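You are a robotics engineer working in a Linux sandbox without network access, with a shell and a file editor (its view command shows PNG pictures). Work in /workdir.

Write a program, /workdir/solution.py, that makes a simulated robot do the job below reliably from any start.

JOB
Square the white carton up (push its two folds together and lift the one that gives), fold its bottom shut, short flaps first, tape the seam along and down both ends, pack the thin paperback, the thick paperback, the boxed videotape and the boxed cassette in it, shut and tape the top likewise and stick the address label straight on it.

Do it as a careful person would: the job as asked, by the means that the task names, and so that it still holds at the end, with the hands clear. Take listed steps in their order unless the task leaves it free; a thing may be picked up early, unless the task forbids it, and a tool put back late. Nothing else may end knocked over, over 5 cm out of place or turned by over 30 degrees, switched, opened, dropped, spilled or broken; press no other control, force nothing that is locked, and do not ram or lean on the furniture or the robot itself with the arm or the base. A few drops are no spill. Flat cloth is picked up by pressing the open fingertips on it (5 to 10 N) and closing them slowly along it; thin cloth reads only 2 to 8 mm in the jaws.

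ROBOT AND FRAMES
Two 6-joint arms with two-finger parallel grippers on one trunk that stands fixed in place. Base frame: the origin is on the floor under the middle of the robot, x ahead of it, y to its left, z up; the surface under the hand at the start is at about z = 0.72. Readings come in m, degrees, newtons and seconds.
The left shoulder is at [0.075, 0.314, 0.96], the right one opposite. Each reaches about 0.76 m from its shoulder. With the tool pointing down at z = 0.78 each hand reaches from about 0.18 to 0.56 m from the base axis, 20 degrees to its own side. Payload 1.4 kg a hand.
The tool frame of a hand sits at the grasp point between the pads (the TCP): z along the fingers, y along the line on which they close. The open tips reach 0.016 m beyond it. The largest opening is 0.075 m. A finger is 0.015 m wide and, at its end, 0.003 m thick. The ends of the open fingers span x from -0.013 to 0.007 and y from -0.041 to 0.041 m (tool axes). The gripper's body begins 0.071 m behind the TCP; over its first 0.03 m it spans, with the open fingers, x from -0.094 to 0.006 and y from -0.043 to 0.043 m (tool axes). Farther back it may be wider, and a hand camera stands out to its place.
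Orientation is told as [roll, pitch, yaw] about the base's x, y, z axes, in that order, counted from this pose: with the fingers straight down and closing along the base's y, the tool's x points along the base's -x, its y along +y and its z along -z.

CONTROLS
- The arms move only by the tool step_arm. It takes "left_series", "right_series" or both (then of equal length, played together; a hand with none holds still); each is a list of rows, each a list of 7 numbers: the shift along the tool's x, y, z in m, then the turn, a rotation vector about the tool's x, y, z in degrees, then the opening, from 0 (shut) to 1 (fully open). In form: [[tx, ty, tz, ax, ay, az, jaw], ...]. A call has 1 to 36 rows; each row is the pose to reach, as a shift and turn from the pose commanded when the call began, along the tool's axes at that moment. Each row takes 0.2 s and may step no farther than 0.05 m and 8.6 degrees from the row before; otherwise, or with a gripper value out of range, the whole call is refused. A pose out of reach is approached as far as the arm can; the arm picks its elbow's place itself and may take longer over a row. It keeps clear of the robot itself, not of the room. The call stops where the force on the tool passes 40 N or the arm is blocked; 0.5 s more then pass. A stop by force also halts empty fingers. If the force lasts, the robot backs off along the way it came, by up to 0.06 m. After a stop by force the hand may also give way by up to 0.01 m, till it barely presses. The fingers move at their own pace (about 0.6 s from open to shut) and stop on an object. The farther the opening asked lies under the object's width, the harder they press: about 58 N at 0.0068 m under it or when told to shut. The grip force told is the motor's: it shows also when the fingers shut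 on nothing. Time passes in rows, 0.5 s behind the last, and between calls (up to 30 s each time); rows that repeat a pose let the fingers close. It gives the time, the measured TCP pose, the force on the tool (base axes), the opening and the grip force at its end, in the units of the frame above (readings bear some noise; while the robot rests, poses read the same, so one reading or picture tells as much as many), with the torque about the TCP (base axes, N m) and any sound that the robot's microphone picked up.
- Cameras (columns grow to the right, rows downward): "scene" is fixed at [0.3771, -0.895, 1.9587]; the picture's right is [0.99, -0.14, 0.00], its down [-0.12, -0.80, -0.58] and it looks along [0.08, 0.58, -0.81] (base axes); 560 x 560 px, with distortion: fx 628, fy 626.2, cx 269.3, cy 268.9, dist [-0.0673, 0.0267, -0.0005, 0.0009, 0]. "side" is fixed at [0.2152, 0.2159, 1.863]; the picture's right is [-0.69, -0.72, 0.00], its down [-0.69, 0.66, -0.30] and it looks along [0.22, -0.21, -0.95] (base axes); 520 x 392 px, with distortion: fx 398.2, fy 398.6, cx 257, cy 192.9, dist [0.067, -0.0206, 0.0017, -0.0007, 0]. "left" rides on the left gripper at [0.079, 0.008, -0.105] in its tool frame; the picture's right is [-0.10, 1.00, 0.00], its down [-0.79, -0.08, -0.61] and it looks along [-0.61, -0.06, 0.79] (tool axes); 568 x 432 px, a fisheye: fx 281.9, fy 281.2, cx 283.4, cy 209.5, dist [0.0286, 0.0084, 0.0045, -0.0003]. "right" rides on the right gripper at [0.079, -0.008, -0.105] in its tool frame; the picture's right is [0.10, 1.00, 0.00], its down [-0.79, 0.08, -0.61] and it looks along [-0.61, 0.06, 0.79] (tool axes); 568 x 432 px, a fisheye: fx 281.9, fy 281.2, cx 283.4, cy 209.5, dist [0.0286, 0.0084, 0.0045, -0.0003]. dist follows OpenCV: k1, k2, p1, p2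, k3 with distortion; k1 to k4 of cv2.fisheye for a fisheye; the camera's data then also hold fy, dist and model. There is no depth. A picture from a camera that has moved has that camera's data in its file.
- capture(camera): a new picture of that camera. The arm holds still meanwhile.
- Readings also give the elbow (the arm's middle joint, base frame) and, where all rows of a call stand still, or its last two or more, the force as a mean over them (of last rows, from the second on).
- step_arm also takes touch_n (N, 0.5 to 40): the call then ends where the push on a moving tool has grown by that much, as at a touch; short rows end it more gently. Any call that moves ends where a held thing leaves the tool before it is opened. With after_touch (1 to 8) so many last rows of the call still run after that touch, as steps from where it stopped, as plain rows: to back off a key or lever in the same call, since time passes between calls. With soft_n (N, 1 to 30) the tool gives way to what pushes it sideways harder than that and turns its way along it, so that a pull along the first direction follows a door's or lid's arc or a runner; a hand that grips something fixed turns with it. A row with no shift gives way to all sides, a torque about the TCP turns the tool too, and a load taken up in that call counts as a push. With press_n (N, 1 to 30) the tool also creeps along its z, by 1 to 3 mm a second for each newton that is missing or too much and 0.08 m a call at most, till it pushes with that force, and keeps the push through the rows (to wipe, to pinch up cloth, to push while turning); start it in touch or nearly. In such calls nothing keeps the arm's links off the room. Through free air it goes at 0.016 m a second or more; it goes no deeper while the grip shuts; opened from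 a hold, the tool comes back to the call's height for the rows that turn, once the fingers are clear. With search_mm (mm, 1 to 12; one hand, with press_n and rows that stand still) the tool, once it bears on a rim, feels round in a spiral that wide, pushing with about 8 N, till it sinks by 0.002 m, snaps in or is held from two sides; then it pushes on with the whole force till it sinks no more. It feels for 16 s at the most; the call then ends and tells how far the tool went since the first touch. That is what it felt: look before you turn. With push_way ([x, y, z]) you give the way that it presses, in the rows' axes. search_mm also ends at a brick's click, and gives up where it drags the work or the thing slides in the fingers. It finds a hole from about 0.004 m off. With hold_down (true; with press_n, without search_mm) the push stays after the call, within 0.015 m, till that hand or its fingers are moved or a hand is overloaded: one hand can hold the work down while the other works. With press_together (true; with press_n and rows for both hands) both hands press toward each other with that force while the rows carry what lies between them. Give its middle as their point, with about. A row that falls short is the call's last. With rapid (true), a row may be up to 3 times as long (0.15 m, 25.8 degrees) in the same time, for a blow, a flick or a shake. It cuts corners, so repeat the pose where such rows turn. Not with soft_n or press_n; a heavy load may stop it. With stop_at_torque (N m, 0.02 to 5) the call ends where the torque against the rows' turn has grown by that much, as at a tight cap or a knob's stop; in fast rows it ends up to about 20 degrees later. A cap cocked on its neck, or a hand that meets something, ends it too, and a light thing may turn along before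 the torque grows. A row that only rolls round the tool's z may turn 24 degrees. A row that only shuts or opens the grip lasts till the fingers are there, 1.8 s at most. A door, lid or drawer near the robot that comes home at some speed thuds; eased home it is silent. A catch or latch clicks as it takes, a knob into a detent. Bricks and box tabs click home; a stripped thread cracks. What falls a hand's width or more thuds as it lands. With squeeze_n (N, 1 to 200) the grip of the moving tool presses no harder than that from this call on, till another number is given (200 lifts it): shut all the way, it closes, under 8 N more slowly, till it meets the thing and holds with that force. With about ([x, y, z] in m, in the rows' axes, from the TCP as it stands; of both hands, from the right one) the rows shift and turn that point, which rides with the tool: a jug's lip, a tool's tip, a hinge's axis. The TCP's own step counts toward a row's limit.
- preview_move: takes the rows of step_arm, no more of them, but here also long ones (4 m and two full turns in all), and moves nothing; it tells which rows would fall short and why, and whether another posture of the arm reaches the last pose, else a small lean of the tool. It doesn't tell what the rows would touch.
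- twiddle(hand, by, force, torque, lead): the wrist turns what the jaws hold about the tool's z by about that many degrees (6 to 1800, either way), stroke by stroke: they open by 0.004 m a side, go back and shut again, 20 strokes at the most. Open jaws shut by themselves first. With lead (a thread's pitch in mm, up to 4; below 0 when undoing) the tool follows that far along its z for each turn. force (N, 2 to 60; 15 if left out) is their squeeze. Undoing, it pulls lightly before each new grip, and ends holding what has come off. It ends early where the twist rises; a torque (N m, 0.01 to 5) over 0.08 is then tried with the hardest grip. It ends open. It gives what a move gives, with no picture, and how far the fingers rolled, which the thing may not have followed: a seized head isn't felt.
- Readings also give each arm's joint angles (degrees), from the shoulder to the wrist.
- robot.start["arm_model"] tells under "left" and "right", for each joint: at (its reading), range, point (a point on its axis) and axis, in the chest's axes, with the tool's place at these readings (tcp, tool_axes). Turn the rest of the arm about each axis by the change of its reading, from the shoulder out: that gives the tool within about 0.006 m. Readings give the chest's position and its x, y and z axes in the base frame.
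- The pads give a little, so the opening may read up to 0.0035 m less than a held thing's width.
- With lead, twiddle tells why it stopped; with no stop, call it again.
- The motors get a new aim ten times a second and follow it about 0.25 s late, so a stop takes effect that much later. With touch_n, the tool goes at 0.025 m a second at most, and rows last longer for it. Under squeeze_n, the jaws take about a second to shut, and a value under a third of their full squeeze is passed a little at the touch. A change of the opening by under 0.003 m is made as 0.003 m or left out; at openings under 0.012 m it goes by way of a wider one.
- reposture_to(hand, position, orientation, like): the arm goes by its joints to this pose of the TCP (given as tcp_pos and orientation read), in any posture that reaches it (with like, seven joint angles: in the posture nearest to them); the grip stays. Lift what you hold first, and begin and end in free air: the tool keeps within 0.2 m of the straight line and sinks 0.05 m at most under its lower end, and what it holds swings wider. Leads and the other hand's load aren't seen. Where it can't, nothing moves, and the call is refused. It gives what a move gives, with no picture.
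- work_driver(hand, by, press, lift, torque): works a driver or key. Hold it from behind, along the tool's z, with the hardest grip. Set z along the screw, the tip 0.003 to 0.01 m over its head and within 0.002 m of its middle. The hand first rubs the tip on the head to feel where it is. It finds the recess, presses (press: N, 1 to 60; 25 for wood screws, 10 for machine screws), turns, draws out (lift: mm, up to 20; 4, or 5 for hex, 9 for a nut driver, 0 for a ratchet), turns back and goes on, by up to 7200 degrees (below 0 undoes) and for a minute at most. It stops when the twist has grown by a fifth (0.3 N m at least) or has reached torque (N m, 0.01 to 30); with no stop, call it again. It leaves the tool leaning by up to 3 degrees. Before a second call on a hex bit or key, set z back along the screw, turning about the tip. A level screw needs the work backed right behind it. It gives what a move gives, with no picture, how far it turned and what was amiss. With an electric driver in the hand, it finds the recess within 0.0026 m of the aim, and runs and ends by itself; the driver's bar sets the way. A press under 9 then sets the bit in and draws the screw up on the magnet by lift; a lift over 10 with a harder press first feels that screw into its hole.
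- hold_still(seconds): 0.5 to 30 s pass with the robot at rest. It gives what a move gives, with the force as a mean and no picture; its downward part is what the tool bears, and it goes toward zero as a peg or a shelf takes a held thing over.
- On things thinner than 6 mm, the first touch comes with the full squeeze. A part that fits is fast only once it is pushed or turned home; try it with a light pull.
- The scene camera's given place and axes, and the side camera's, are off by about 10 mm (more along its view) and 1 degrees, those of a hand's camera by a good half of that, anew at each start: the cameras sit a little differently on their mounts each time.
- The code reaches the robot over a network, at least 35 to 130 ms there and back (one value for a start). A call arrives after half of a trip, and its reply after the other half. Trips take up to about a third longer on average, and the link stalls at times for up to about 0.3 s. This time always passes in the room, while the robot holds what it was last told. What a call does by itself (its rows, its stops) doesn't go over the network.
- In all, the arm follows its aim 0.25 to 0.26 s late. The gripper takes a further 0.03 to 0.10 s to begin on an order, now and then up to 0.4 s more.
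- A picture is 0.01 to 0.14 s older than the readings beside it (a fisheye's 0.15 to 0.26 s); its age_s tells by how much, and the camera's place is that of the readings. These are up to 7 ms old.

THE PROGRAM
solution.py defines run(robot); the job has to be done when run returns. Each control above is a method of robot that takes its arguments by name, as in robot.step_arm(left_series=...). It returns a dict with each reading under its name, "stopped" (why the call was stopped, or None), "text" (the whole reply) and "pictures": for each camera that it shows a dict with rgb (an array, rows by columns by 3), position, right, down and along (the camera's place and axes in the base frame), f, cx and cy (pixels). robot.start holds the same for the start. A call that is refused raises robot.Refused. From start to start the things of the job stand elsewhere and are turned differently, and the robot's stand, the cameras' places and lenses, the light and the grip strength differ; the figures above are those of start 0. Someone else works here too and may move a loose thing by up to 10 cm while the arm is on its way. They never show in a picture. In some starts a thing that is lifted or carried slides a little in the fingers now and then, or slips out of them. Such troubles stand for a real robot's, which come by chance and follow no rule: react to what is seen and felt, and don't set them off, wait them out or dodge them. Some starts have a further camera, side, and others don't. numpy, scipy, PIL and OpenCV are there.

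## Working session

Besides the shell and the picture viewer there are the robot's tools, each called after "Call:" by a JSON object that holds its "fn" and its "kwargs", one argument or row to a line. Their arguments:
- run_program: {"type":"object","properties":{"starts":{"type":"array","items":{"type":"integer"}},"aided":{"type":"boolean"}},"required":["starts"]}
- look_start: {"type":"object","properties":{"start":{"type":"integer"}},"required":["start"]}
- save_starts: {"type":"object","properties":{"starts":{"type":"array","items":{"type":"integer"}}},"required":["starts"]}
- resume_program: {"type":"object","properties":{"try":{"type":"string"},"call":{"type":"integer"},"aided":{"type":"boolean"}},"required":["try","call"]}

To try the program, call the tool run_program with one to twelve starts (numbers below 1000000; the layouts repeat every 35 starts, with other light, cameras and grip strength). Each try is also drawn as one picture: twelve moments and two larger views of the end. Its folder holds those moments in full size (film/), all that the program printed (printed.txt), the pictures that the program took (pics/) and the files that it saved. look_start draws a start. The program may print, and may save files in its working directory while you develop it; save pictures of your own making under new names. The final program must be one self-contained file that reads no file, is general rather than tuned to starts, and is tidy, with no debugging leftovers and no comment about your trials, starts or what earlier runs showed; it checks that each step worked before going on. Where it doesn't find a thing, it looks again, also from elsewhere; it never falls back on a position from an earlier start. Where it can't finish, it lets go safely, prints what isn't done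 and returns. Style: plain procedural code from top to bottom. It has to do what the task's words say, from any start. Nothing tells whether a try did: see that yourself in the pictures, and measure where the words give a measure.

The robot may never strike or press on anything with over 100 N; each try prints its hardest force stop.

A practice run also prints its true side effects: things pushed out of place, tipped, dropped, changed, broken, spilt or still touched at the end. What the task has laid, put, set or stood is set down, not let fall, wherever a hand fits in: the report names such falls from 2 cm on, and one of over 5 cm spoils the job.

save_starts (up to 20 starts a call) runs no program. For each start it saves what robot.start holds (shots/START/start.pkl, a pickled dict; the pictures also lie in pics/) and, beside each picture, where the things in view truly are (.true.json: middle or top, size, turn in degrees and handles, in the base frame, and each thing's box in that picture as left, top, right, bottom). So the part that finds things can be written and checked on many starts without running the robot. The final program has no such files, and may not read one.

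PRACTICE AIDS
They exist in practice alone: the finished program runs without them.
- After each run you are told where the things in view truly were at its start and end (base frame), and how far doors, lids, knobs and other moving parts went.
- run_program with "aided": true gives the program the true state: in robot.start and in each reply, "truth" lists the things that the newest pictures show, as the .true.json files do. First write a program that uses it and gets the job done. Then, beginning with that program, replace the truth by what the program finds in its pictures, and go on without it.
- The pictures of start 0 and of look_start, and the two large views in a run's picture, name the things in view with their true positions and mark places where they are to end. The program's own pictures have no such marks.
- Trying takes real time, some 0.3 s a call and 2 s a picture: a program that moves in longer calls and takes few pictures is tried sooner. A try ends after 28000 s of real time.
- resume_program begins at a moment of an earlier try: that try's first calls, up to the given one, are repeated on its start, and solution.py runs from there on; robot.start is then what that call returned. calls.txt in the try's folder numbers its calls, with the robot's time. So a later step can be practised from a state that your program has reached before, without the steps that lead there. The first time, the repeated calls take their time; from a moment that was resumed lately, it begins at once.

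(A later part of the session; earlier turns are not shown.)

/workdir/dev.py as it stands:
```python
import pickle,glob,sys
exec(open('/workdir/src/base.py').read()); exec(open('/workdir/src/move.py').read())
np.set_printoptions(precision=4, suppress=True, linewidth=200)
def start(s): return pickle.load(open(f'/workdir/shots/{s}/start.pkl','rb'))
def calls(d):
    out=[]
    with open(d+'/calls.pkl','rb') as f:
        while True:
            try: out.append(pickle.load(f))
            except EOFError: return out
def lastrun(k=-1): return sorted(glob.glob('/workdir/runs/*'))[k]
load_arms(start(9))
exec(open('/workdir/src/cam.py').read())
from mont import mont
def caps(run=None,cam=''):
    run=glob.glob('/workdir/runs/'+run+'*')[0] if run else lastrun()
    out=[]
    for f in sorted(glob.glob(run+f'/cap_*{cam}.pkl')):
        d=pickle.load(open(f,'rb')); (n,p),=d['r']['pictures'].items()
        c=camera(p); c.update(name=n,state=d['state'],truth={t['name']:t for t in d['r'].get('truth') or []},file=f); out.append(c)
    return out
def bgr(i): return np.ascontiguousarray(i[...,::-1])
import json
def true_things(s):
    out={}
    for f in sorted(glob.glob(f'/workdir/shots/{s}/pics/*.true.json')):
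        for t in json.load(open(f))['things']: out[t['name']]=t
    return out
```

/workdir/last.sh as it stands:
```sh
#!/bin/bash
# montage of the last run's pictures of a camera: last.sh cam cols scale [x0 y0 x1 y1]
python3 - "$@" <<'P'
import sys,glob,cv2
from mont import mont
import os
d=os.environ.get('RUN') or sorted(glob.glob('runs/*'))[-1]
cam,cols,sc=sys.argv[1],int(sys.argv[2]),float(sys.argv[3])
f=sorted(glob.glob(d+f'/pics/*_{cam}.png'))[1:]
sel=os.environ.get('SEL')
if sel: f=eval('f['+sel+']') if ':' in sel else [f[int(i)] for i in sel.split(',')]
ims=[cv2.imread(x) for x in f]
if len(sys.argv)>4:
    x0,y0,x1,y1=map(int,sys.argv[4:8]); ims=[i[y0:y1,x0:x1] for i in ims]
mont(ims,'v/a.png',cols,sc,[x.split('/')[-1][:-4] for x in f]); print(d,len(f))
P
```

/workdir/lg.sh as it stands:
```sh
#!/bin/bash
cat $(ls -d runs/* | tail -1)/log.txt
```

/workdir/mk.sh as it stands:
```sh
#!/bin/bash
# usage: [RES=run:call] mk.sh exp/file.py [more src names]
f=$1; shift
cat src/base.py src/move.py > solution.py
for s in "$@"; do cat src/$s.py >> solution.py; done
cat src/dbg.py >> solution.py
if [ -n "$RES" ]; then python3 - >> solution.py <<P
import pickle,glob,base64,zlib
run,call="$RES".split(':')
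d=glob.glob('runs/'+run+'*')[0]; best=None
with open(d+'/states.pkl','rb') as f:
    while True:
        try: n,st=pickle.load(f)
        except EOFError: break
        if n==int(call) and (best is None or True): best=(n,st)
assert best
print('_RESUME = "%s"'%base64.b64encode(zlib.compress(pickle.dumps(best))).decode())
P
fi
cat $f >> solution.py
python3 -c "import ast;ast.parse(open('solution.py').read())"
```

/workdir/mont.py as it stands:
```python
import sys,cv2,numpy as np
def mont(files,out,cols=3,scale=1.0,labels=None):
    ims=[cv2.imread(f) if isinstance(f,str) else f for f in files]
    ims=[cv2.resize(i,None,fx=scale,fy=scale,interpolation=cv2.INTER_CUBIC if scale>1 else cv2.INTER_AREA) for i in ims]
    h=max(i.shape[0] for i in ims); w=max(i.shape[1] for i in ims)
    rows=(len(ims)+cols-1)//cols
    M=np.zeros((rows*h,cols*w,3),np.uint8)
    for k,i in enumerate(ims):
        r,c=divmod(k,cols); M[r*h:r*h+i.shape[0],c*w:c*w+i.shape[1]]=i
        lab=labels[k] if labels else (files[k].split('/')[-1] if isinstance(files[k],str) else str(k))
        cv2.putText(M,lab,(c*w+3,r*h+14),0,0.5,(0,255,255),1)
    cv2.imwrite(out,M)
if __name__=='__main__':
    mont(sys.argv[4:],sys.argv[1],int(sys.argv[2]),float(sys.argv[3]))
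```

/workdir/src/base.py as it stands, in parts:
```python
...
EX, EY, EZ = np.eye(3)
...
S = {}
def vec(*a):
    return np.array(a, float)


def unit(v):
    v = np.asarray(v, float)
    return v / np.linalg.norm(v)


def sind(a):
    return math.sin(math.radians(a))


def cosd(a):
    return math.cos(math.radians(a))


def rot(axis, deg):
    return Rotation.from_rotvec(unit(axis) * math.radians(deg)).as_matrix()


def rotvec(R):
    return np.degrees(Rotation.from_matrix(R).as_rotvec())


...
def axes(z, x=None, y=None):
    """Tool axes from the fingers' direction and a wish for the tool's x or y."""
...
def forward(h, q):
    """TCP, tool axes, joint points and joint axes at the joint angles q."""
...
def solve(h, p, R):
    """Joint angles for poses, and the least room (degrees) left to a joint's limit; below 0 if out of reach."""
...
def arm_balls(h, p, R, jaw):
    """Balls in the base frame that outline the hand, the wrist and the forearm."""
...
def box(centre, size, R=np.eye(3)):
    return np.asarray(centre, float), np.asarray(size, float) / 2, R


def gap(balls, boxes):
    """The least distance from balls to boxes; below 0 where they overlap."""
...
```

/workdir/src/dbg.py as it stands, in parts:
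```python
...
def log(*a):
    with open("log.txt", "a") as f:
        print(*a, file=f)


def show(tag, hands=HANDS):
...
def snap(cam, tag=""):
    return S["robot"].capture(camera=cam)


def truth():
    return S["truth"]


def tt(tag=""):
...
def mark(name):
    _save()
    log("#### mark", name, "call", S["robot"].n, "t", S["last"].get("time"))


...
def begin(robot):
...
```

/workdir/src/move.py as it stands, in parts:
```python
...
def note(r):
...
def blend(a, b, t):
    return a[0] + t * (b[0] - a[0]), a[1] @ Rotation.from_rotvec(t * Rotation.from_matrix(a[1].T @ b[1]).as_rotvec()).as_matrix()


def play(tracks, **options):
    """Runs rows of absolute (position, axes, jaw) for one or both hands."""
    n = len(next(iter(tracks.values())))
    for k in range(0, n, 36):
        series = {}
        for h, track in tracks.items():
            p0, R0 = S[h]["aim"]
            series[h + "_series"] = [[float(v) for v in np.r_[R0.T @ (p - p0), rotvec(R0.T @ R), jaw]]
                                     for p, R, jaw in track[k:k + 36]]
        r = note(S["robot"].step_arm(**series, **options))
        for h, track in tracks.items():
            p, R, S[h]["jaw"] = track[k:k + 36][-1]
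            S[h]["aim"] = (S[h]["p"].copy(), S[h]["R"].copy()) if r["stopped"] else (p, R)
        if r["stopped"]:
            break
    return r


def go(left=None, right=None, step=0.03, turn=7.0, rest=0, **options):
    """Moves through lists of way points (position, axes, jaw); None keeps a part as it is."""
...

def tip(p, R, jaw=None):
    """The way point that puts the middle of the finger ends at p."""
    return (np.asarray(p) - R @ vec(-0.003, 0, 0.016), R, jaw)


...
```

View /workdir/v/a.png

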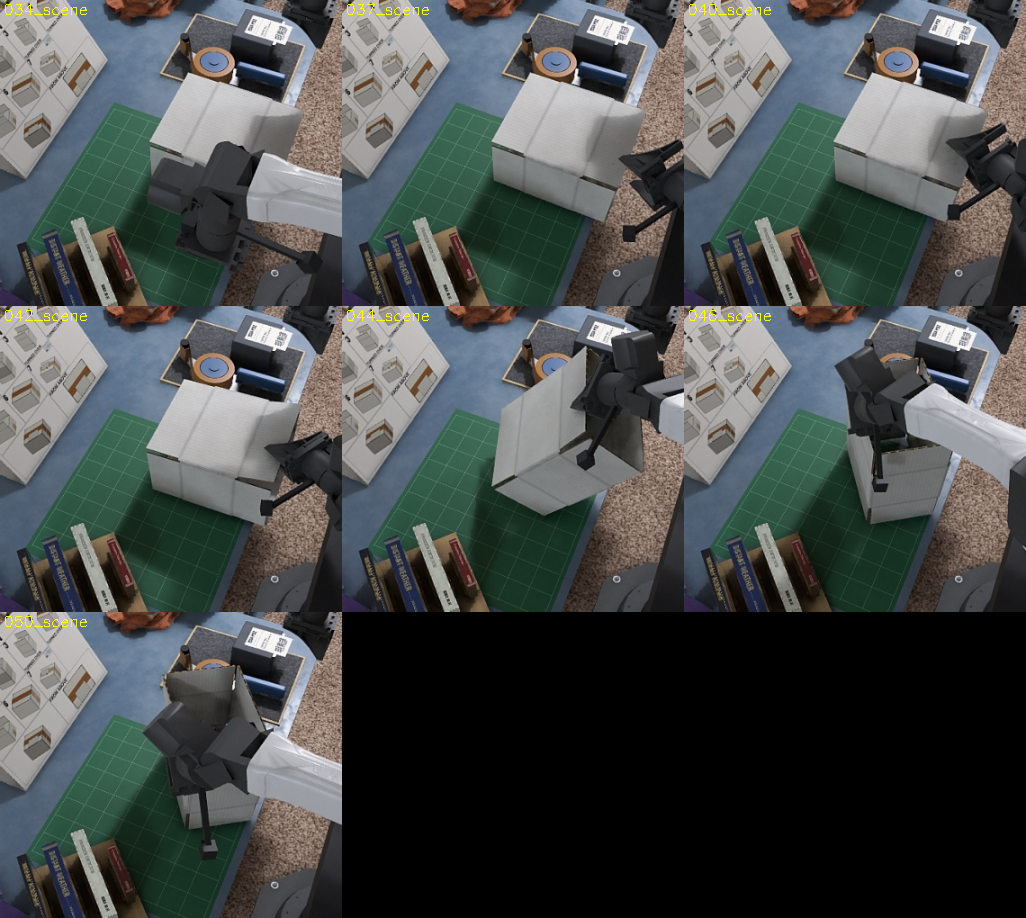

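```bash
cd /workdir; cat > /tmp/f1.py <<'E'
exec(open('/workdir/dev.py').read())
def frame(az): 
    d=rot(EZ,az)@EX; return np.column_stack([d,np.cross(EZ,d),EZ])   # x: along the seam (near-left), y: near-right
def flap(c,F,k,th):
    out=F@[EX,EY,-EX,-EY][k]; half=(0.11,0.075)[k%2]; w=(0.144,0.214)[k%2]
    up=cosd(th)*EZ-sind(th)*out; nrm=cosd(th)*out+sind(th)*EZ
    hinge=c+out*half
    return hinge,up,nrm,box(hinge+up*0.0375+nrm*0.0018,(0.075,w,0.0035),np.column_stack([up,np.cross(nrm,up),nrm]))
def walls(c,F):
    return [box(c+F@vec(s*0.112,0,-0.063),(0.0035,0.157,0.126),F) for s in (-1,1)]+[box(c+F@vec(0,s*0.077,-0.063),(0.227,0.0035,0.126),F) for s in (-1,1)]
def tool(F,yaw,tx,ty):
    # lean of the wrist along the frame's x and y
    z=-unit(F@vec(math.tan(math.radians(tx)),math.tan(math.radians(ty)),1))
    return axes(z,x=F@rot(EZ,yaw)@EX)
if __name__=='__main__':
  F=frame(125)
  for h,k in (('left',0),('right',2)):
    res=[]
    for yaw in range(0,360,20):
      for tx in range(-30,41,10):
        for ty in range(-30,41,10):
          R=tool(F,yaw,tx,ty); rm=99; g=1
          for rim in (0.922,0.853):
            c=vec(0.44,0,rim)
            P=[]
            for th in (0,45,90,135):
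                hinge,up,nrm,b=flap(c,F,k,th); P.append(tip(hinge+up*0.055+nrm*0.005,R)[0])
            rm=min(rm,solve(h,np.array(P),R)[1].min())
          if rm<5: continue
          for th,p in zip((0,45,90,135),P):
            B=arm_balls(h,p,R,0)
            g=min(g,gap(B,walls(c,F)+[flap(c,F,j,0)[3] for j in (1,3)]))
          res.append((round(min(rm/1000,g),4),round(rm),round(g*1000),yaw,tx,ty))
    res.sort(reverse=True); print(h); [print('  ',r) for r in res[:12]]
E
python3 /tmp/f1.py
```

```text
left
   (np.float64(0.0196), 27, 20, 0, 20, 0)
   (np.float64(0.0162), 17, 16, 20, 10, 10)
   (np.float64(0.0154), 31, 15, 20, 20, 10)
   (np.float64(0.0154), 22, 15, 340, 20, -10)
   (np.float64(0.012), 12, 26, 0, 10, 0)
   (np.float64(0.0106), 17, 11, 0, 10, 10)
   (np.float64(0.0103), 40, 10, 0, 30, 0)
   (np.float64(0.009), 45, 9, 0, 30, 10)
   (np.float64(0.009), 34, 9, 0, 30, -10)
   (np.float64(0.0089), 32, 9, 0, 20, 10)
   (np.float64(0.0089), 21, 9, 0, 20, -10)
   (np.float64(0.0081), 37, 8, 60, 20, 20)
right
   (np.float64(0.0098), 10, 14, 180, 20, 10)
   (np.float64(0.0085), 9, 9, 0, 30, 10)
   (np.float64(0.0075), 7, 13, 180, 10, 10)
   (np.float64(0.0068), 15, 7, 140, -10, 20)
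   (np.float64(0.0066), 7, 8, 140, -20, 20)
   (np.float64(0.0064), 6, 10, 0, 20, 10)
   (np.float64(0.0057), 25, 6, 160, 30, 20)
   (np.float64(0.0041), 24, 4, 140, 20, 20)
   (np.float64(0.0041), 6, 4, 0, 40, 10)
   (np.float64(0.0039), 23, 4, 140, 30, 20)
   (np.float64(0.0035), 19, 3, 140, 0, 20)
   (np.float64(0.0035), 18, 4, 120, 10, 20)
```

```bash
cd /workdir; cat > /tmp/f2.py <<'E'
exec(open('/tmp/f1.py').read().split("if __name__")[0])
F=frame(125)
for h,k in (('left',0),('right',2)):
    res=[]
    for yaw in (70,90,110,250,270,290):
      for tx in range(-20,41,10):
        for ty in range(-30,41,10):
         for off in (-0.05,-0.035,-0.02,0,0.02,0.035,0.05):
          R=tool(F,yaw,tx,ty); rm=99; g=1
          for rim in (0.922,0.853):
            c=vec(0.44,0,rim)
            P=[]
            for th in (0,45,90,135):
                hinge,up,nrm,b=flap(c,F,k,th); P.append(tip(hinge+up*0.055+nrm*0.005+F[:,1]*off,R)[0])
            rm=min(rm,solve(h,np.array(P),R)[1].min())
          if rm<12: continue
          for th,p in list(zip((0,45,90,135),P))[2:]:
            B=arm_balls(h,p,R,0)
            g=min(g,gap(B,walls(c,F)+[flap(c,F,j,0)[3] for j in (1,3)]))
          res.append((round(float(min(rm/1000,g)),4),round(rm),round(g*1000),yaw,tx,ty,off))
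    res.sort(reverse=True); print(h); [print('  ',r) for r in res[:12]]
E
python3 /tmp/f2.py
```

```text
left
   (0.014, 18, 14, 90, 10, 0, 0.05)
   (0.0126, 21, 13, 90, 10, 10, 0.035)
   (0.0117, 21, 12, 90, 10, 10, 0.02)
   (0.0108, 31, 11, 90, 20, 0, 0.05)
   (0.01, 34, 10, 90, 20, 10, 0.035)
   (0.0091, 31, 9, 90, 20, 0, 0.035)
   (0.0091, 18, 9, 90, 10, 0, 0.035)
   (0.0089, 14, 9, 90, 10, -10, 0.05)
   (0.0081, 34, 8, 90, 20, 10, 0.02)
   (0.0075, 27, 7, 90, 20, -10, 0.05)
   (0.0072, 25, 7, 90, 10, 20, 0.02)
   (0.0067, 23, 7, 110, 10, 10, 0.02)
right
   (0.0089, 17, 9, 90, 0, 20, 0.02)
   (0.0072, 21, 7, 90, 10, 20, 0.02)
   (0.0072, 12, 7, 90, -10, 20, 0.02)
   (0.0036, 15, 4, 110, 10, 20, 0)
   (0.0032, 24, 3, 110, 20, 20, 0.02)
   (0.0026, 16, 3, 110, -20, 30, -0.02)
   (0.002, 23, 2, 90, 20, 20, 0.02)
   (0.002, 12, 2, 70, -10, 20, 0.02)
   (0.0013, 18, 1, 110, 20, 20, 0)
   (0.0012, 22, 1, 110, 10, 20, 0.02)
   (0.0008, 21, 1, 70, 10, 20, 0.02)
   (0.0008, 14, 1, 110, -10, 20, 0.02)
```

```bash
cd /workdir; cat > exp/lib.py <<'E'


def frame(az):
    d = rot(EZ, az) @ EX
    return np.column_stack([d, np.cross(EZ, d), EZ])


def on_flap(c, F, k, th, rho=0.055, off=0.0, out=0.0):
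    o = F @ [EX, EY, -EX, -EY][k]
    up, nrm = cosd(th) * EZ - sind(th) * o, cosd(th) * o + sind(th) * EZ
    return c + o * (0.11, 0.075)[k % 2] + up * rho + nrm * (0.0035 + out) + F[:, (k + 1) % 2] * off


def tool(F, yaw, tx, ty):
    z = -unit(F @ vec(math.tan(math.radians(tx)), math.tan(math.radians(ty)), 1))
    return axes(z, x=F @ rot(EZ, yaw) @ EX)


def rim():
    """centre of the upper rim and frame of the standing carton, from the truth"""
    t = truth()["white carton"]
    az = (t["yaw"] - 35) % 180 + 35
    F = frame(az)
    w = vec(*t["centre"])
    s = 1 if t["yaw"] % 360 > 180 + 35 or t["yaw"] % 360 < 35 else -1
    return w - F[:, 1] * 0.0768 * s + 0.063 * EZ, F
E
cat > exp/e8.py <<'E'


def run(robot):
    robot = begin(robot)
    snap("side")
    c, F = rim(); log(c, F[:, 0])
    RL, RR = tool(F, 90, 15, 5), tool(F, 90, 0, 20)
    L = lambda th, out=0.0: tip(on_flap(c, F, 0, th, off=0.03, out=out), RL, 0)
    Rt = lambda th, out=0.0: tip(on_flap(c, F, 2, th, off=0.02, out=out), RR, 0)
    up = lambda w, dz: (w[0] + dz * EZ,) + w[1:]
    go(left=[up(L(0, 0.025), 0.05), L(0, 0.025)], right=[up(Rt(0, 0.025), 0.05), Rt(0, 0.025)])
    show("ready"); snap("side"); tt("ready")
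    def fold(a, b):
        ths = list(np.linspace(a, b, max(2, int(abs(b - a) / 15) + 1)))
        go(left=[L(th) for th in ths], right=[Rt(th) for th in ths], step=0.015)
    def free(th):
        fold(th, 20)
    fold(0, 90); show("90"); snap("side"); tt("90")
    free(90); snap("side"); tt("free")
    note(robot.hold_still(seconds=10)); tt("+10")
    for hold in (10, 30):
        fold(20, 90); note(robot.hold_still(seconds=hold)); show(hold); tt(f"held {hold}")
        free(90); tt("free")
        note(robot.hold_still(seconds=10)); tt("+10")
    for th in (110, 135):
        fold(20, th); show(th); snap("side"); tt(th)
        free(th); tt("free")
        note(robot.hold_still(seconds=10)); tt("+10")
    note(robot.hold_still(seconds=30)); tt("+40"); snap("side"); mark("short")
E
cat exp/lib.py exp/e8.py > /tmp/x.py; RES=030:44 ./mk.sh /tmp/x.py
```

```text
(no output)
```

Call:
{"fn": "resume_program", "kwargs": {
  "try": "030_start9",
  "call": 44,
  "aided": true
}}

```text
start 9: the program ran to its end; ended at 212 s after 26 calls; force stops 0; side effects: none; picture: runs/031_start9/film.png
truly, at the start (base frame, m): white carton middle [0.495, 0.045, 0.722], turned -90.0 degrees; thin paperback middle [0.639, 0.417, 0.782], turned -132.0 degrees; white carton inside top [0.437, 0.045, 0.798], turned -90.0 degrees; thick paperback middle [0.601, 0.375, 0.783], turned -132.0 degrees; boxed videotape middle [0.561, 0.331, 0.78], turned -132.0 degrees; boxed cassette middle [0.525, 0.292, 0.763], turned -132.0 degrees; address label middle [0.445, -0.448, 0.803], turned -90.0 degrees; white carton back bottom flap middle [0.393, -0.105, 0.731], turned to 0.0 degrees (shut 90.0, open 0.0); white carton front bottom flap middle [0.393,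 0.045, 0.722], turned to 0.0 degrees (shut 90.0, open 0.0); white carton left bottom flap middle [0.397, 0.08, 0.728], turned to 0.0 degrees (shut 90.0, open 0.0); white carton back wall middle [0.494, -0.105, 0.731], turned to 178.0 degrees (shut 90.0, open 0.0); white carton left wall middle [0.495, 0.08, 0.728], turned to 2.0 degrees (shut 90.0, open 0.0); white carton back top flap middle [0.596, -0.105, 0.731], turned to 0.0 degrees (shut 90.0, open 0.0); white carton front top flap middle [0.596, 0.045, 0.722], turned to 0.0 degrees (shut 90.0, open 0.0); white carton left top flap middle [0.592, 0.08, 0.728], turned to 0.0 degrees (shut 90.0, open 0.0); blue tape gun middle [0.508, -0.306, 0.757], turned 2.0 degrees
truly, at the end (base frame, m): white carton middle [0.375, -0.048, 0.859], turned -56.0 degrees; thin paperback middle [0.639, 0.417, 0.782], turned -132.0 degrees; white carton inside top [0.439, -0.006, 0.916], turned -56.0 degrees; thick paperback middle [0.601, 0.375, 0.783], turned -132.0 degrees; boxed videotape middle [0.561, 0.331, 0.78], turned -132.0 degrees; boxed cassette middle [0.525, 0.292, 0.763], turned -132.0 degrees; address label middle [0.445, -0.448, 0.803], turned -90.0 degrees; white carton left bottom flap middle [0.379, 0.085, 0.956], turned to -1.5 degrees (shut 90.0, open 0.0); white carton right bottom flap middle [0.503, -0.103, 0.956], turned to 0.0 degrees (shut 90.0, open 0.0); white carton front bottom flap middle [0.374, -0.048, 0.96], turned to -1.5 degrees (shut 90.0, open 0.0); white carton back bottom flap middle [0.51, 0.03, 0.96], turned to -3.6 degrees (shut 90.0, open 0.0); white carton left wall middle [0.38, 0.084, 0.859], turned to 86.3 degrees (shut 90.0, open 0.0); white carton right wall middle [0.503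, -0.103, 0.859], turned to 86.3 degrees (shut 90.0, open 0.0); white carton back wall middle [0.508, 0.029, 0.859], turned to 93.7 degrees (shut 90.0, open 0.0); white carton right top flap middle [0.503, -0.103, 0.762], turned to 0.0 degrees (shut 90.0, open 0.0); white carton left top flap middle [0.38, 0.084, 0.762], turned to 0.0 degrees (shut 90.0, open 0.0)
truly, parts that move: white carton back bottom flap turns from 90 (shut) to 0 (open) degrees: 0 at the start, -14 to 0.9 on the way, -3.6 at the end; white carton front bottom flap turns from 90 (shut) to 0 (open) degrees: 0 at the start, -1.5 to 0.2 on the way, -1.5 at the end; white carton left bottom flap turns from 90 (shut) to 0 (open) degrees: 0 at the start, -1.6 to 0 on the way, -1.5 at the end; white carton back wall turns from 90 (shut) to 0 (open) degrees: 178 at the start, 72.1 to 178 on the way, 93.7 at the end; white carton left wall turns from 90 (shut) to 0 (open) degrees: 2 at the start, 2 to 107.9 on the way, 86.3 at the end; white carton back top flap turns from 90 (shut) to 0 (open) degrees: 0 at the start, 0 to 0 on the way, 0 at the end; white carton front top flap turns from 90 (shut) to 0 (open) degrees: 0 at the start, 0 to 2 on the way, 2 at the end; white carton left top flap turns from 90 (shut) to 0 (open) degrees: 0 at the start, 0 to 0 on the way, 0 at the end
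```

```bash
cd /workdir; ./lg.sh; ./last.sh side 3 1.2 140 60 400 300
```

```text
[ 0.4481 -0.0039  0.922 ] [-0.5878  0.809   0.    ]
[ready] t=61.6 
   l p=[0.3456 0.0955 1.0396] err=[ 9.  4. 47.] rerr=[-0. -4. -7.] F=[-4.6  2.4 -3.6] w=0.0 q=[28.  6. 86. 69. 87. 58.]
   r p=[ 0.4832 -0.1479  1.0347] err=[-23. -15.  44.] rerr=[-1.  2. -6.] F=[-0.6 -1.3  0.5] w=0.0 q=[ 20.  42.  33.  88.  86. -10.]
   T ready t=61.6: C[0.386, -0.049, 0.859] yaw -54.0 tilt 90; bb=-3.6 bf=0.2 bl=-0 br=0 tl=0 tr=0 wb=93.4 wl=86.6 wr=86.6
[90] t=64.0 
   l p=[0.3837 0.0265 0.9923] err=[-2.  3. 52.] rerr=[ 0. -2. -6.] F=[-0.4  0.5  2.2] w=0.0 q=[35. 22. 77. 64. 90. 65.]
   r p=[ 0.4311 -0.0779  0.9784] err=[-26. -13.  39.] rerr=[-2.  4. -5.] F=[7.7 2.9 2. ] w=0.0 q=[30. 32. 63. 70. 89. -0.]
   T 90 t=64.0: C[0.386, -0.049, 0.859] yaw -54.0 tilt 90; bb=-3.6 bf=0.2 bl=-0 br=0 tf=2 tl=0 wb=93.4 wl=86.6 wr=86.6
   T free t=66.4: C[0.386, -0.049, 0.859] yaw -54.0 tilt 90; bb=-3.6 bf=0.2 bl=-0 br=0 tl=0 tr=0 wb=93.4 wl=86.6 wr=86.6
   T +10 t=77.1: C[0.386, -0.049, 0.859] yaw -54.0 tilt 90; bb=-3.6 bf=0.2 bl=-0 br=0 tl=0 tr=0 wb=93.4 wl=86.6 wr=86.6
[10] t=90.0 
   l p=[0.3856 0.0285 0.991 ] err=[-0.  5. 50.] rerr=[ 1. -2. -6.] F=[ 0.  -0.1  0.1] w=0.0 q=[34. 22. 78. 64. 89. 64.]
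   r p=[ 0.433  -0.0779  0.9772] err=[-25. -13.  38.] rerr=[-1.  4. -5.] F=[4.6 1.8 0.9] w=0.0 q=[30. 32. 63. 69. 88. -1.]
   T held 10 t=90.0: C[0.386, -0.049, 0.859] yaw -54.0 tilt 90; bb=-3.6 bf=0.2 bl=-0 br=0 tf=2 tl=0 wb=93.4 wl=86.6 wr=86.6
   T free t=92.4: C[0.386, -0.049, 0.859] yaw -54.0 tilt 90; bb=-3.6 bf=0.2 bl=-0 br=0 tl=0 tr=0 wb=93.4 wl=86.6 wr=86.6
   T +10 t=103.0: C[0.386, -0.049, 0.859] yaw -54.0 tilt 90; bb=-3.6 bf=0.2 bl=-0 br=0 tl=0 tr=0 wb=93.4 wl=86.6 wr=86.6
[30] t=135.9 
   l p=[0.3846 0.026  0.9904] err=[-1.  2. 50.] rerr=[ 0. -2. -6.] F=[-0.2  1.   0.8] w=0.0 q=[35. 22. 77. 64. 89. 65.]
   r p=[ 0.4323 -0.0766  0.9795] err=[-25. -12.  40.] rerr=[-1.  4. -5.] F=[1.6 0.9 0.5] w=0.0 q=[30. 32. 63. 69. 88. -0.]
   T held 30 t=135.9: C[0.386, -0.049, 0.859] yaw -54.0 tilt 90; bb=-3.6 bf=0.2 bl=-0 br=0 tf=2 tl=0 wb=93.4 wl=86.6 wr=86.6
   T free t=138.3: C[0.386, -0.049, 0.859] yaw -54.0 tilt 90; bb=-3.6 bf=0.2 bl=-0 br=0 tl=0 tr=0 wb=93.4 wl=86.6 wr=86.6
   T +10 t=148.8: C[0.386, -0.049, 0.859] yaw -54.0 tilt 90; bb=-3.6 bf=0.2 bl=-0 br=0 tl=0 tr=0 wb=93.4 wl=86.6 wr=86.6
[110] t=150.8 
   l p=[0.3834 0.0298 0.9701] err=[-1.  4. 48.] rerr=[ 1. -2. -6.] F=[ 3.1 -2.5  1.7] w=0.0 q=[34. 22. 82. 60. 89. 65.]
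   r p=[ 0.4327 -0.0782  0.9597] err=[-26. -12.  39.] rerr=[-1.  4. -5.] F=[6.7 3.6 2.7] w=0.0 q=[30. 32. 67. 65. 88. -1.]
   T 110 t=150.8: C[0.386, -0.049, 0.859] yaw -54.0 tilt 90; bb=-3.6 bf=-0.7 bl=-0 br=0 tf=2 tl=0 wb=93.4 wl=86.6 wr=86.6
   T free t=152.9: C[0.386, -0.049, 0.859] yaw -54.0 tilt 90; bb=-3.6 bf=-0.7 bl=-0 br=0 tl=0 tr=0 wb=93.4 wl=86.6 wr=86.6
   T +10 t=163.4: C[0.386, -0.049, 0.859] yaw -54.0 tilt 90; bb=-3.6 bf=-0.7 bl=-0 br=0 tl=0 tr=0 wb=93.4 wl=86.6 wr=86.6
[135] t=167.0 
   l p=[0.3812 0.039  0.9478] err=[ 4.  4. 47.] rerr=[ 1. -2. -5.] F=[ 4.9 -3.9  1.4] w=0.0 q=[33. 20. 90. 54. 89. 64.]
   r p=[ 0.4362 -0.0886  0.9386] err=[-29. -13.  39.] rerr=[-1.  4. -6.] F=[7.2 4.2 1.8] w=0.0 q=[29. 31. 74. 60. 88. -1.]
   T 135 t=167.0: C[0.375, -0.048, 0.859] yaw -56.0 tilt 90; bb=-3.6 bf=-1.5 bl=-1.5 br=0 tl=0 tr=0 wb=93.7 wl=86.3 wr=86.3
   T free t=170.7: C[0.375, -0.048, 0.859] yaw -56.0 tilt 90; bb=-3.6 bf=-1.5 bl=-1.5 br=0 tl=0 tr=0 wb=93.7 wl=86.3 wr=86.3
   T +10 t=181.2: C[0.375, -0.048, 0.859] yaw -56.0 tilt 90; bb=-3.6 bf=-1.5 bl=-1.5 br=0 tl=0 tr=0 wb=93.7 wl=86.3 wr=86.3
   T +40 t=211.8: C[0.375, -0.048, 0.859] yaw -56.0 tilt 90; bb=-3.6 bf=-1.5 bl=-1.5 br=0 tl=0 tr=0 wb=93.7 wl=86.3 wr=86.3
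#### mark short call 70 t 211.8
runs/031_start9 7
```

```bash
cd /workdir; cut -c1-110 runs/030_start9/calls.txt | tail -32; python3 - <<'E'
import pickle
with open('/workdir/runs/030_start9/states.pkl','rb') as f:
    while True:
        try: n,st=pickle.load(f)
        except EOFError: break
        print(n,st['last'].get('time'),st['left']['aim'][0].round(3),st['right']['aim'][0].round(3))
E
cut -c1-110 runs/031_start9/calls.txt | sed -n 40,52p
```

```text
13 25.1 s capture
14 26.9 s step_arm
15 27.0 s capture
16 29.6 s step_arm
17 29.7 s capture
18 31.5 s step_arm
19 31.6 s capture
20 33.1 s hold_still
21 34.9 s step_arm
22 35.9 s step_arm
23 35.9 s capture
24 38.1 s step_arm
25 39.9 s step_arm
26 40.0 s capture
27 40.1 s capture
28 44.7 s step_arm
29 44.7 s capture
30 44.8 s capture
31 46.4 s step_arm
32 46.4 s capture
33 46.5 s capture
34 48.5 s step_arm
35 48.5 s capture
36 51.1 s step_arm
37 51.2 s capture
38 53.6 s step_arm
39 53.6 s capture
40 54.6 s step_arm
41 56.4 s step_arm
42 58.2 s step_arm
43 58.2 s capture
44 58.3 s capture
26 40.0 [0.3 0.3 1. ] [ 0.3  -0.25  1.  ]
27 40.0 [0.3 0.3 1. ] [ 0.3  -0.25  1.  ]
28 44.7 [0.271 0.026 0.902] [ 0.3  -0.25  1.  ]
29 44.7 [0.271 0.026 0.902] [ 0.3  -0.25  1.  ]
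30 44.7 [0.271 0.026 0.902] [ 0.3  -0.25  1.  ]
31 46.4 [ 0.312 -0.013  0.881] [ 0.3  -0.25  1.  ]
32 46.4 [ 0.312 -0.013  0.881] [ 0.3  -0.25  1.  ]
33 46.4 [ 0.312 -0.013  0.881] [ 0.3  -0.25  1.  ]
34 48.5 [ 0.322 -0.016  0.905] [ 0.3  -0.25  1.  ]
35 48.5 [ 0.322 -0.016  0.905] [ 0.3  -0.25  1.  ]
35 48.5 [ 0.322 -0.016  0.905] [ 0.3  -0.25  1.  ]
36 51.1 [ 0.41  -0.002  1.015] [ 0.3  -0.25  1.  ]
37 51.1 [ 0.41  -0.002  1.015] [ 0.3  -0.25  1.  ]
38 53.6 [0.486 0.059 0.97 ] [ 0.3  -0.25  1.  ]
39 53.6 [0.486 0.059 0.97 ] [ 0.3  -0.25  1.  ]
40 54.6 [0.486 0.059 0.966] [ 0.3  -0.25  1.  ]
41 56.4 [0.486 0.059 0.966] [ 0.3  -0.25  1.  ]
42 58.2 [0.43  0.175 1.02 ] [ 0.3  -0.25  1.  ]
43 58.2 [0.43  0.175 1.02 ] [ 0.3  -0.25  1.  ]
44 58.2 [0.43  0.175 1.02 ] [ 0.3  -0.25  1.  ]
40 54.6 s step_arm
41 56.4 s step_arm
42 58.2 s step_arm
43 58.2 s capture
44 58.3 s capture
45 58.4 s capture
46 61.6 s step_arm
47 61.7 s capture
48 64.0 s step_arm
49 64.0 s capture
50 66.4 s step_arm
51 66.5 s capture
52 77.1 s hold_still
```

```bash
cd /workdir; python3 - <<'E'
import pickle
with open('/workdir/runs/031_start9/states.pkl','rb') as f:
    while True:
        try: n,st=pickle.load(f)
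        except EOFError: break
        if n in (46,48): print(n,st['last'].get('stopped'),st['last']['text'][:900],'\n',st['right']['aim'][0], list(st['last'].keys()))
E
```

```text
46 None time: 61.6
left_tcp_pos: [0.3456, 0.0955, 1.0396]
left_orientation: [-17.2, -7.8, 30.0]
left_wrist_force: [-4.6, 2.4, -3.6]
left_wrist_torque: [-0.05, -0.05, -0.05]
left_width: 0.0
left_grasp_force: 45.3
left_joint angles: [28.3, 6.0, 0.0, 86.2, 69.2, 87.4, 57.5]
left_elbow: [0.1019, 0.2769, 1.223]
right_tcp_pos: [0.4832, -0.1479, 1.0347]
right_orientation: [0.3, -17.9, 29.8]
right_wrist_force: [-0.6, -1.3, 0.5]
right_wrist_torque: [0.02, -0.05, -0.11]
right_width: 0.0
right_grasp_force: 45.4
right_joint angles: [19.5, 42.3, 0.0, 32.6, 87.6, 86.5, -9.8]
right_elbow: [0.2461, -0.234, 1.1551]
right hand out of reach, approached as far as the arm can: row 13 (row 13: joint 4 at its end (1 is at the shoulder); short by 0.016 m and 2.0 degrees)
left joints allow a turn about the tool's z of: [190.0, -50.0]
right joints allow a turn about the tool's z of: [130.0, -110.0]
chest position: [-0.00 
 [ 0.50665254 -0.13253621  0.99100902] ['stopped', 'text', 'time', 'left_tcp_pos', 'left_orientation', 'left_wrist_force', 'left_wrist_torque', 'left_width', 'left_grasp_force', 'left_joint angles', 'left_elbow', 'right_tcp_pos', 'right_orientation', 'right_wrist_force', 'right_wrist_torque', 'right_width', 'right_grasp_force', 'right_joint angles', 'right_elbow', 'right hand out of reach, approached as far as the arm can', "left joints allow a turn about the tool's z of", "right joints allow a turn about the tool's z of", 'chest position', 'chest axes', 'stops so far', 'truth']
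48 None time: 64.0
left_tcp_pos: [0.3837, 0.0265, 0.9923]
left_orientation: [-15.9, -6.8, 31.0]
left_wrist_force: [-0.4, 0.5, 2.2]
left_wrist_torque: [0.02, 0.1, -0.06]
left_width: 0.0
left_grasp_force: 45.6
left_joint angles: [34.6, 21.6, 0.0, 77.2, 63.9, 89.5, 64.7]
left_elbow: [0.1569, 0.233, 1.2048]
right_tcp_pos: [0.4311, -0.0779, 0.9784]
right_orientation: [1.2, -15.5, 31.0]
right_wrist_force: [7.7, 2.9, 2.0]
right_wrist_torque: [0.01, 0.05, 0.07]
right_width: 0.0
right_grasp_force: 45.3
right_joint angles: [30.5, 32.3, 0.0, 62.6, 69.5, 88.7, -0.5]
right_elbow: [0.1988, -0.2181, 1.1829]
left joints allow a turn about the tool's z of: [50.0, -50.0]
right joints allow a turn about the tool's z of: [120.0, -40.0]
chest position: [-0.0001, -0.0001, 0.96]
chest axes: [[1.0, 0.0, 0.0], [0.0, 1.0, 0.0], [0.0, 0.0, 1.0]]
stops so far: 3, the hardest at 57 N 
 [ 0.45757247 -0.0649833   0.93950902] ['stopped', 'text', 'time', 'left_tcp_pos', 'left_orientation', 'left_wrist_force', 'left_wrist_torque', 'left_width', 'left_grasp_force', 'left_joint angles', 'left_elbow', 'right_tcp_pos', 'right_orientation', 'right_wrist_force', 'right_wrist_torque', 'right_width', 'right_grasp_force', 'right_joint angles', 'right_elbow', "left joints allow a turn about the tool's z of", "right joints allow a turn about the tool's z of", 'chest position', 'chest axes', 'stops so far', 'truth']
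```

```bash
cd /workdir; python3 - <<'E'
s=open('src/move.py').read()
a=s.index('def play('); b=s.index('def tip(')
s=s[:a]+'''def within_reach(h, p, R, margin=4.0):
    """The axes R, pitched as little as needed for the arm to reach p."""
    if solve(h, p, R)[1] >= margin:
        return R
    pitches = np.array(sorted(range(-70, 71), key=abs))
    across = unit(np.cross(EZ, p - S[h]["point"][0]))
    choices = Rotation.from_rotvec(np.radians(pitches)[:, None] * across).as_matrix() @ R
    room = solve(h, p, choices)[1]
    return choices[np.argmax(np.minimum(room, margin))]


def play(tracks, **options):
    """Runs rows of absolute (position, axes, jaw) for one or both hands."""
    n = len(next(iter(tracks.values())))
    for k in range(0, n, 36):
        series = {}
        for h, track in tracks.items():
            p0, R0 = S[h]["aim"]
            series[h + "_series"] = [[float(v) for v in np.r_[R0.T @ (p - p0), rotvec(R0.T @ R), jaw]]
                                     for p, R, jaw in track[k:k + 36]]
        r = note(S["robot"].step_arm(**series, **options))
        if not r["stopped"] and "out of reach" in r["text"]:
            r["stopped"] = "out of reach"
        for h, track in tracks.items():
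            p, R, S[h]["jaw"] = track[k:k + 36][-1]
            S[h]["aim"] = (S[h]["p"].copy(), S[h]["R"].copy()) if r["stopped"] else (p, R)
        if r["stopped"]:
            break
    return r


def rows(ways, step, turn):
    """Cuts lists of way points, one list for each hand, into rows that are short enough."""
    now = {h: (*S[h]["aim"], S[h]["jaw"]) for h in ways}
    tracks = {h: [] for h in ways}
    for k in range(max(len(w) for w in ways.values())):
        to = {}
        for h, w in ways.items():
            given = (tuple(w[k]) + (None, None))[:3] if k < len(w) else (None, None, None)
            to[h] = tuple(old if new is None else new for old, new in zip(now[h], given))
        n = max(max(1, math.ceil(np.linalg.norm(to[h][0] - now[h][0]) / step - 1e-6),
                    math.ceil(np.linalg.norm(rotvec(now[h][1].T @ to[h][1])) / turn - 1e-6)) for h in ways)
        for h in ways:
            tracks[h] += [(*blend(now[h], to[h], (i + 1) / n), to[h][2]) for i in range(n)]
        now = to
    return tracks


def go(left=None, right=None, step=0.03, turn=7.0, rest=0, **options):
    """Moves through lists of way points (position, axes, jaw); None keeps a part as it is."""
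    ways = {h: w if isinstance(w, list) else [w] for h, w in (("left", left), ("right", right)) if w is not None}
    tracks = {h: [(p, within_reach(h, p, R), jaw) for p, R, jaw in track] for h, track in rows(ways, step, turn).items()}
    return play({h: track + track[-1:] * rest for h, track in rows(tracks, 0.048, 8.4).items()}, **options)


def sweep(h, a, b, n=12):
    """Way points from pose a to pose b along a straight line of the joints."""
    qa, qb = solve(h, *a[:2])[0], solve(h, *b[:2])[0]
    return [forward(h, qa + (qb - qa) * t)[:2] for t in np.linspace(0, 1, n + 1)[1:-1]] + [b]


'''+s[b:]
open('src/move.py','w').write(s)
E
cat exp/lib.py exp/e8.py > /tmp/x.py; RES=030:44 ./mk.sh /tmp/x.py
```

```text
(no output)
```

Call:
{"fn": "resume_program", "kwargs": {
  "try": "030_start9",
  "call": 44,
  "aided": true
}}

```text
start 9: the program ran to its end; ended at 212 s after 26 calls; force stops 0; side effects: none; picture: runs/032_start9/film.png
truly, at the start (base frame, m): white carton middle [0.495, 0.045, 0.722], turned -90.0 degrees; thin paperback middle [0.639, 0.417, 0.782], turned -132.0 degrees; white carton inside top [0.437, 0.045, 0.798], turned -90.0 degrees; thick paperback middle [0.601, 0.375, 0.783], turned -132.0 degrees; boxed videotape middle [0.561, 0.331, 0.78], turned -132.0 degrees; boxed cassette middle [0.525, 0.292, 0.763], turned -132.0 degrees; address label middle [0.445, -0.448, 0.803], turned -90.0 degrees; white carton back bottom flap middle [0.393, -0.105, 0.731], turned to 0.0 degrees (shut 90.0, open 0.0); white carton front bottom flap middle [0.393, 0.045, 0.722], turned to 0.0 degrees (shut 90.0, open 0.0); white carton left bottom flap middle [0.397, 0.08, 0.728], turned to 0.0 degrees (shut 90.0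, open 0.0); white carton back wall middle [0.494, -0.105, 0.731], turned to 178.0 degrees (shut 90.0, open 0.0); white carton left wall middle [0.495, 0.08, 0.728], turned to 2.0 degrees (shut 90.0, open 0.0); white carton back top flap middle [0.596, -0.105, 0.731], turned to 0.0 degrees (shut 90.0, open 0.0); white carton front top flap middle [0.596, 0.045, 0.722], turned to 0.0 degrees (shut 90.0, open 0.0); white carton left top flap middle [0.592, 0.08, 0.728], turned to 0.0 degrees (shut 90.0, open 0.0); blue tape gun middle [0.508, -0.306, 0.757], turned 2.0 degrees
truly, at the end (base frame, m): white carton middle [0.392, -0.042, 0.859], turned -52.0 degrees; thin paperback middle [0.639, 0.417, 0.782], turned -132.0 degrees; thick paperback middle [0.601, 0.375, 0.783], turned -132.0 degrees; boxed videotape middle [0.561, 0.331, 0.78], turned -132.0 degrees; boxed cassette middle [0.525, 0.292, 0.763], turned -132.0 degrees; address label middle [0.445, -0.448, 0.803], turned -90.0 degrees; white carton right bottom flap middle [0.502, -0.058, 0.939], turned to 56.2 degrees (shut 90.0, open 0.0); white carton left bottom flap middle [0.405, 0.065, 0.932], turned to 68.6 degrees (shut 90.0, open 0.0); white carton front bottom flap middle [0.392, -0.042, 0.96], turned to 0.4 degrees (shut 90.0, open 0.0); white carton left wall middle [0.383, 0.093, 0.859], turned to 90.2 degrees (shut 90.0, open 0.0); white carton right wall middle [0.521, -0.083, 0.859], turned to 90.2 degrees (shut 90.0, open 0.0); white carton back bottom flap middle [0.515, 0.055, 0.96], turned to -5.3 degrees (shut 90.0, open 0.0); white carton back wall middle [0.513, 0.053, 0.859], turned to 89.8 degrees (shut 90.0, open 0.0); white carton left top flap middle [0.383, 0.093, 0.762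], turned to -0.0 degrees (shut 90.0, open 0.0); white carton right top flap middle [0.521, -0.083, 0.762], turned to 0.0 degrees (shut 90.0, open 0.0); white carton front top flap middle [0.393, -0.042, 0.758], turned to 0.9 degrees (shut 90.0, open 0.0)
truly, parts that move: white carton back bottom flap turns from 90 (shut) to 0 (open) degrees: 0 at the start, -5.4 to 0 on the way, -5.3 at the end; white carton front bottom flap turns from 90 (shut) to 0 (open) degrees: 0 at the start, -1.5 to 3.5 on the way, 0.4 at the end; white carton left bottom flap turns from 90 (shut) to 0 (open) degrees: 0 at the start, 0 to 132.4 on the way, 68.6 at the end; white carton back wall turns from 90 (shut) to 0 (open) degrees: 178 at the start, 89.8 to 178 on the way, 89.8 at the end; white carton left wall turns from 90 (shut) to 0 (open) degrees: 2 at the start, 2 to 90.2 on the way, 90.2 at the end; white carton back top flap turns from 90 (shut) to 0 (open) degrees: 0 at the start, 0 to 0 on the way, 0 at the end; white carton front top flap turns from 90 (shut) to 0 (open) degrees: 0 at the start, -3.2 to 1.4 on the way, 0.9 at the end; white carton left top flap turns from 90 (shut) to 0 (open) degrees: 0 at the start, 0 to 0 on the way, -0 at the end
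```

```bash
cd /workdir; ./lg.sh | cut -c1-150; ./last.sh side 3 1.2 140 60 400 300
```

```text
[ 0.4481 -0.0039  0.922 ] [-0.5878  0.809   0.    ]
[ready] t=62.2 
   l p=[0.3296 0.094  0.9905] err=[-7.  3. -2.] rerr=[ 0.  2. -1.] F=[ 3.6 -1.9  0.9] w=0.0 q=[29.  5. 98. 63. 87. 66.]
   r p=[ 0.5049 -0.1341  0.9891] err=[-2. -2. -2.] rerr=[-1.  1. -1.] F=[ 0.1 -0.8  1.1] w=0.0 q=[ 20.  43.  42.  76.  85. -14.]
   T ready t=62.2: C[0.386, -0.049, 0.859] yaw -54.0 tilt 90; bb=-3.6 bf=0.2 bl=-0 br=0 tl=0 tr=0 wb=93.4 wl=86.6 wr=86.6
[90] t=64.5 
   l p=[0.3733 0.0321 0.9431] err=[-12.   8.   2.] rerr=[ 1.  3. -1.] F=[-1.4  3.6  8.6] w=0.0 q=[34. 22. 87. 58. 89. 70.]
   r p=[ 0.4618 -0.0707  0.9372] err=[ 4. -6. -2.] rerr=[-2. -0. -0.] F=[ 6.1 -0.9  4.2] w=0.0 q=[30. 35. 68. 58. 90. -6.]
   T 90 t=64.5: C[0.382, -0.044, 0.859] yaw -54.0 tilt 90; bb=-5.4 bf=-1.5 bl=82.5 br=85.6 tf=1.4 tl=0 tr=0 wb=92.7 wl=87.3 wr=87.3
   T free t=66.9: C[0.386, -0.045, 0.859] yaw -53.0 tilt 90; bb=-5.4 bf=-1.5 bl=41.1 br=42.4 tf=0.5 tl=-0 tr=0 wb=92.5 wl=87.5 wr=87.5
   T +10 t=77.6: C[0.386, -0.045, 0.859] yaw -53.0 tilt 90; bb=-5.4 bf=-1.5 bl=41.1 br=42.4 tf=0.5 tl=-0 tr=0 wb=92.5 wl=87.5 wr=87.5
[10] t=90.5 
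   l p=[0.3827 0.0274 0.9422] err=[-3.  4.  2.] rerr=[ 0.  1. -0.] F=[-1.8  2.3  2.6] w=0.0 q=[34. 23. 87. 55. 89. 70.]
   r p=[ 0.4579 -0.0691  0.9347] err=[ 0. -4. -5.] rerr=[-1.  1. -0.] F=[ 2.8 -0.9  3. ] w=0.0 q=[30. 36. 68. 58. 89. -6.]
   T held 10 t=90.5: C[0.385, -0.043, 0.859] yaw -53.0 tilt 90; bb=-5.4 bf=-1.5 bl=85.2 br=88.9 tf=0.4 tl=-0 tr=0 wb=92.6 wl=87.4 wr=87.4
   T free t=92.9: C[0.388, -0.044, 0.859] yaw -52.0 tilt 90; bb=-5.4 bf=-1.5 bl=49.7 br=52.1 tf=0.2 tl=-0 tr=0 wb=93.2 wl=86.8 wr=86.8
   T +10 t=103.5: C[0.388, -0.044, 0.859] yaw -52.0 tilt 90; bb=-5.4 bf=-1.5 bl=49.7 br=52.1 tf=0.2 tl=-0 tr=0 wb=93.2 wl=86.8 wr=86.8
[30] t=136.4 
   l p=[0.381  0.0267 0.9412] err=[-5.  3.  1.] rerr=[ 1.  1. -0.] F=[-0.5  2.5  3.9] w=0.0 q=[34. 23. 87. 56. 89. 71.]
   r p=[ 0.4573 -0.0671  0.9359] err=[-0. -2. -4.] rerr=[-1.  1. -0.] F=[ 1.2 -0.4  2.1] w=0.0 q=[30. 36. 68. 58. 88. -5.]
   T held 30 t=136.4: C[0.387, -0.044, 0.859] yaw -52.0 tilt 90; bb=-5.3 bf=-1.4 bl=86.5 br=87.8 tf=0.5 tl=-0 tr=0 wb=92.6 wl=87.4 wr=87.4
   T free t=138.8: C[0.39, -0.044, 0.859] yaw -51.0 tilt 90; bb=-5.3 bf=-1.4 bl=50.8 br=52.1 tf=0.3 tl=-0 tr=0 wb=92.8 wl=87.2 wr=87.2
   T +10 t=149.3: C[0.39, -0.044, 0.859] yaw -51.0 tilt 90; bb=-5.3 bf=-1.4 bl=50.8 br=52.1 tf=0.3 tl=-0 tr=0 wb=92.8 wl=87.2 wr=87.2
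[110] t=151.3 
   l p=[0.3808 0.0282 0.9246] err=[-4.  3.  3.] rerr=[ 0.  1. -0.] F=[-0.4  0.7  5.7] w=0.0 q=[34. 23. 91. 52. 89. 71.]
   r p=[ 0.4574 -0.0691  0.9183] err=[-1. -2. -2.] rerr=[-1.  1. -0.] F=[ 1.6 -0.4  4.2] w=0.0 q=[30. 36. 71. 55. 89. -6.]
   T 110 t=151.3: C[0.389, -0.043, 0.859] yaw -51.0 tilt 90; bb=-5.3 bf=-1.5 bl=105.7 br=106 tf=0.5 tl=-0 tr=0 wb=92.5 wl=87.5 wr=87.5
   T free t=153.4: C[0.396, -0.043, 0.859] yaw -50.0 tilt 90; bb=-5.3 bf=-1.5 bl=55.1 br=56.1 tf=-0 tl=-0 tr=0 wb=92.8 wl=87.2 wr=87.2
   T +10 t=163.9: C[0.396, -0.043, 0.859] yaw -50.0 tilt 90; bb=-5.3 bf=-1.5 bl=55.1 br=56.1 tf=-0 tl=-0 tr=0 wb=92.8 wl=87.2 wr=87.2
[135] t=167.5 
   l p=[0.3818 0.0306 0.9019] err=[ 4. -4.  1.] rerr=[-1. -1.  0.] F=[ 5.  -3.3  2.7] w=0.0 q=[34. 22. 98. 43. 89. 71.]
   r p=[ 0.4756 -0.0649  0.9176] err=[10. 11. 18.] rerr=[ 2. -3. -1.] F=[-4.7  4.4 29. ] w=0.0 q=[29. 35. 74. 48. 88. -6.]
   T 135 t=167.5: C[0.4, -0.041, 0.86] yaw -50.0 tilt 90; bb=-5.3 bf=3.5 bl=132.4 br=94.3 tf=-3.2 tl=-0 tr=0 wb=92.6 wl=87.4 wr=87.4
   T free t=171.2: C[0.392, -0.042, 0.859] yaw -52.0 tilt 90; bb=-5.3 bf=0.4 bl=68.6 br=56.2 tf=0.9 tl=-0 tr=0 wb=89.8 wl=90.2 wr=90.2
   T +10 t=181.8: C[0.392, -0.042, 0.859] yaw -52.0 tilt 90; bb=-5.3 bf=0.4 bl=68.6 br=56.2 tf=0.9 tl=-0 tr=0 wb=89.8 wl=90.2 wr=90.2
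   T +40 t=212.3: C[0.392, -0.042, 0.859] yaw -52.0 tilt 90; bb=-5.3 bf=0.4 bl=68.6 br=56.2 tf=0.9 tl=-0 tr=0 wb=89.8 wl=90.2 wr=90.2
#### mark short call 70 t 212.3
runs/032_start9 7
```

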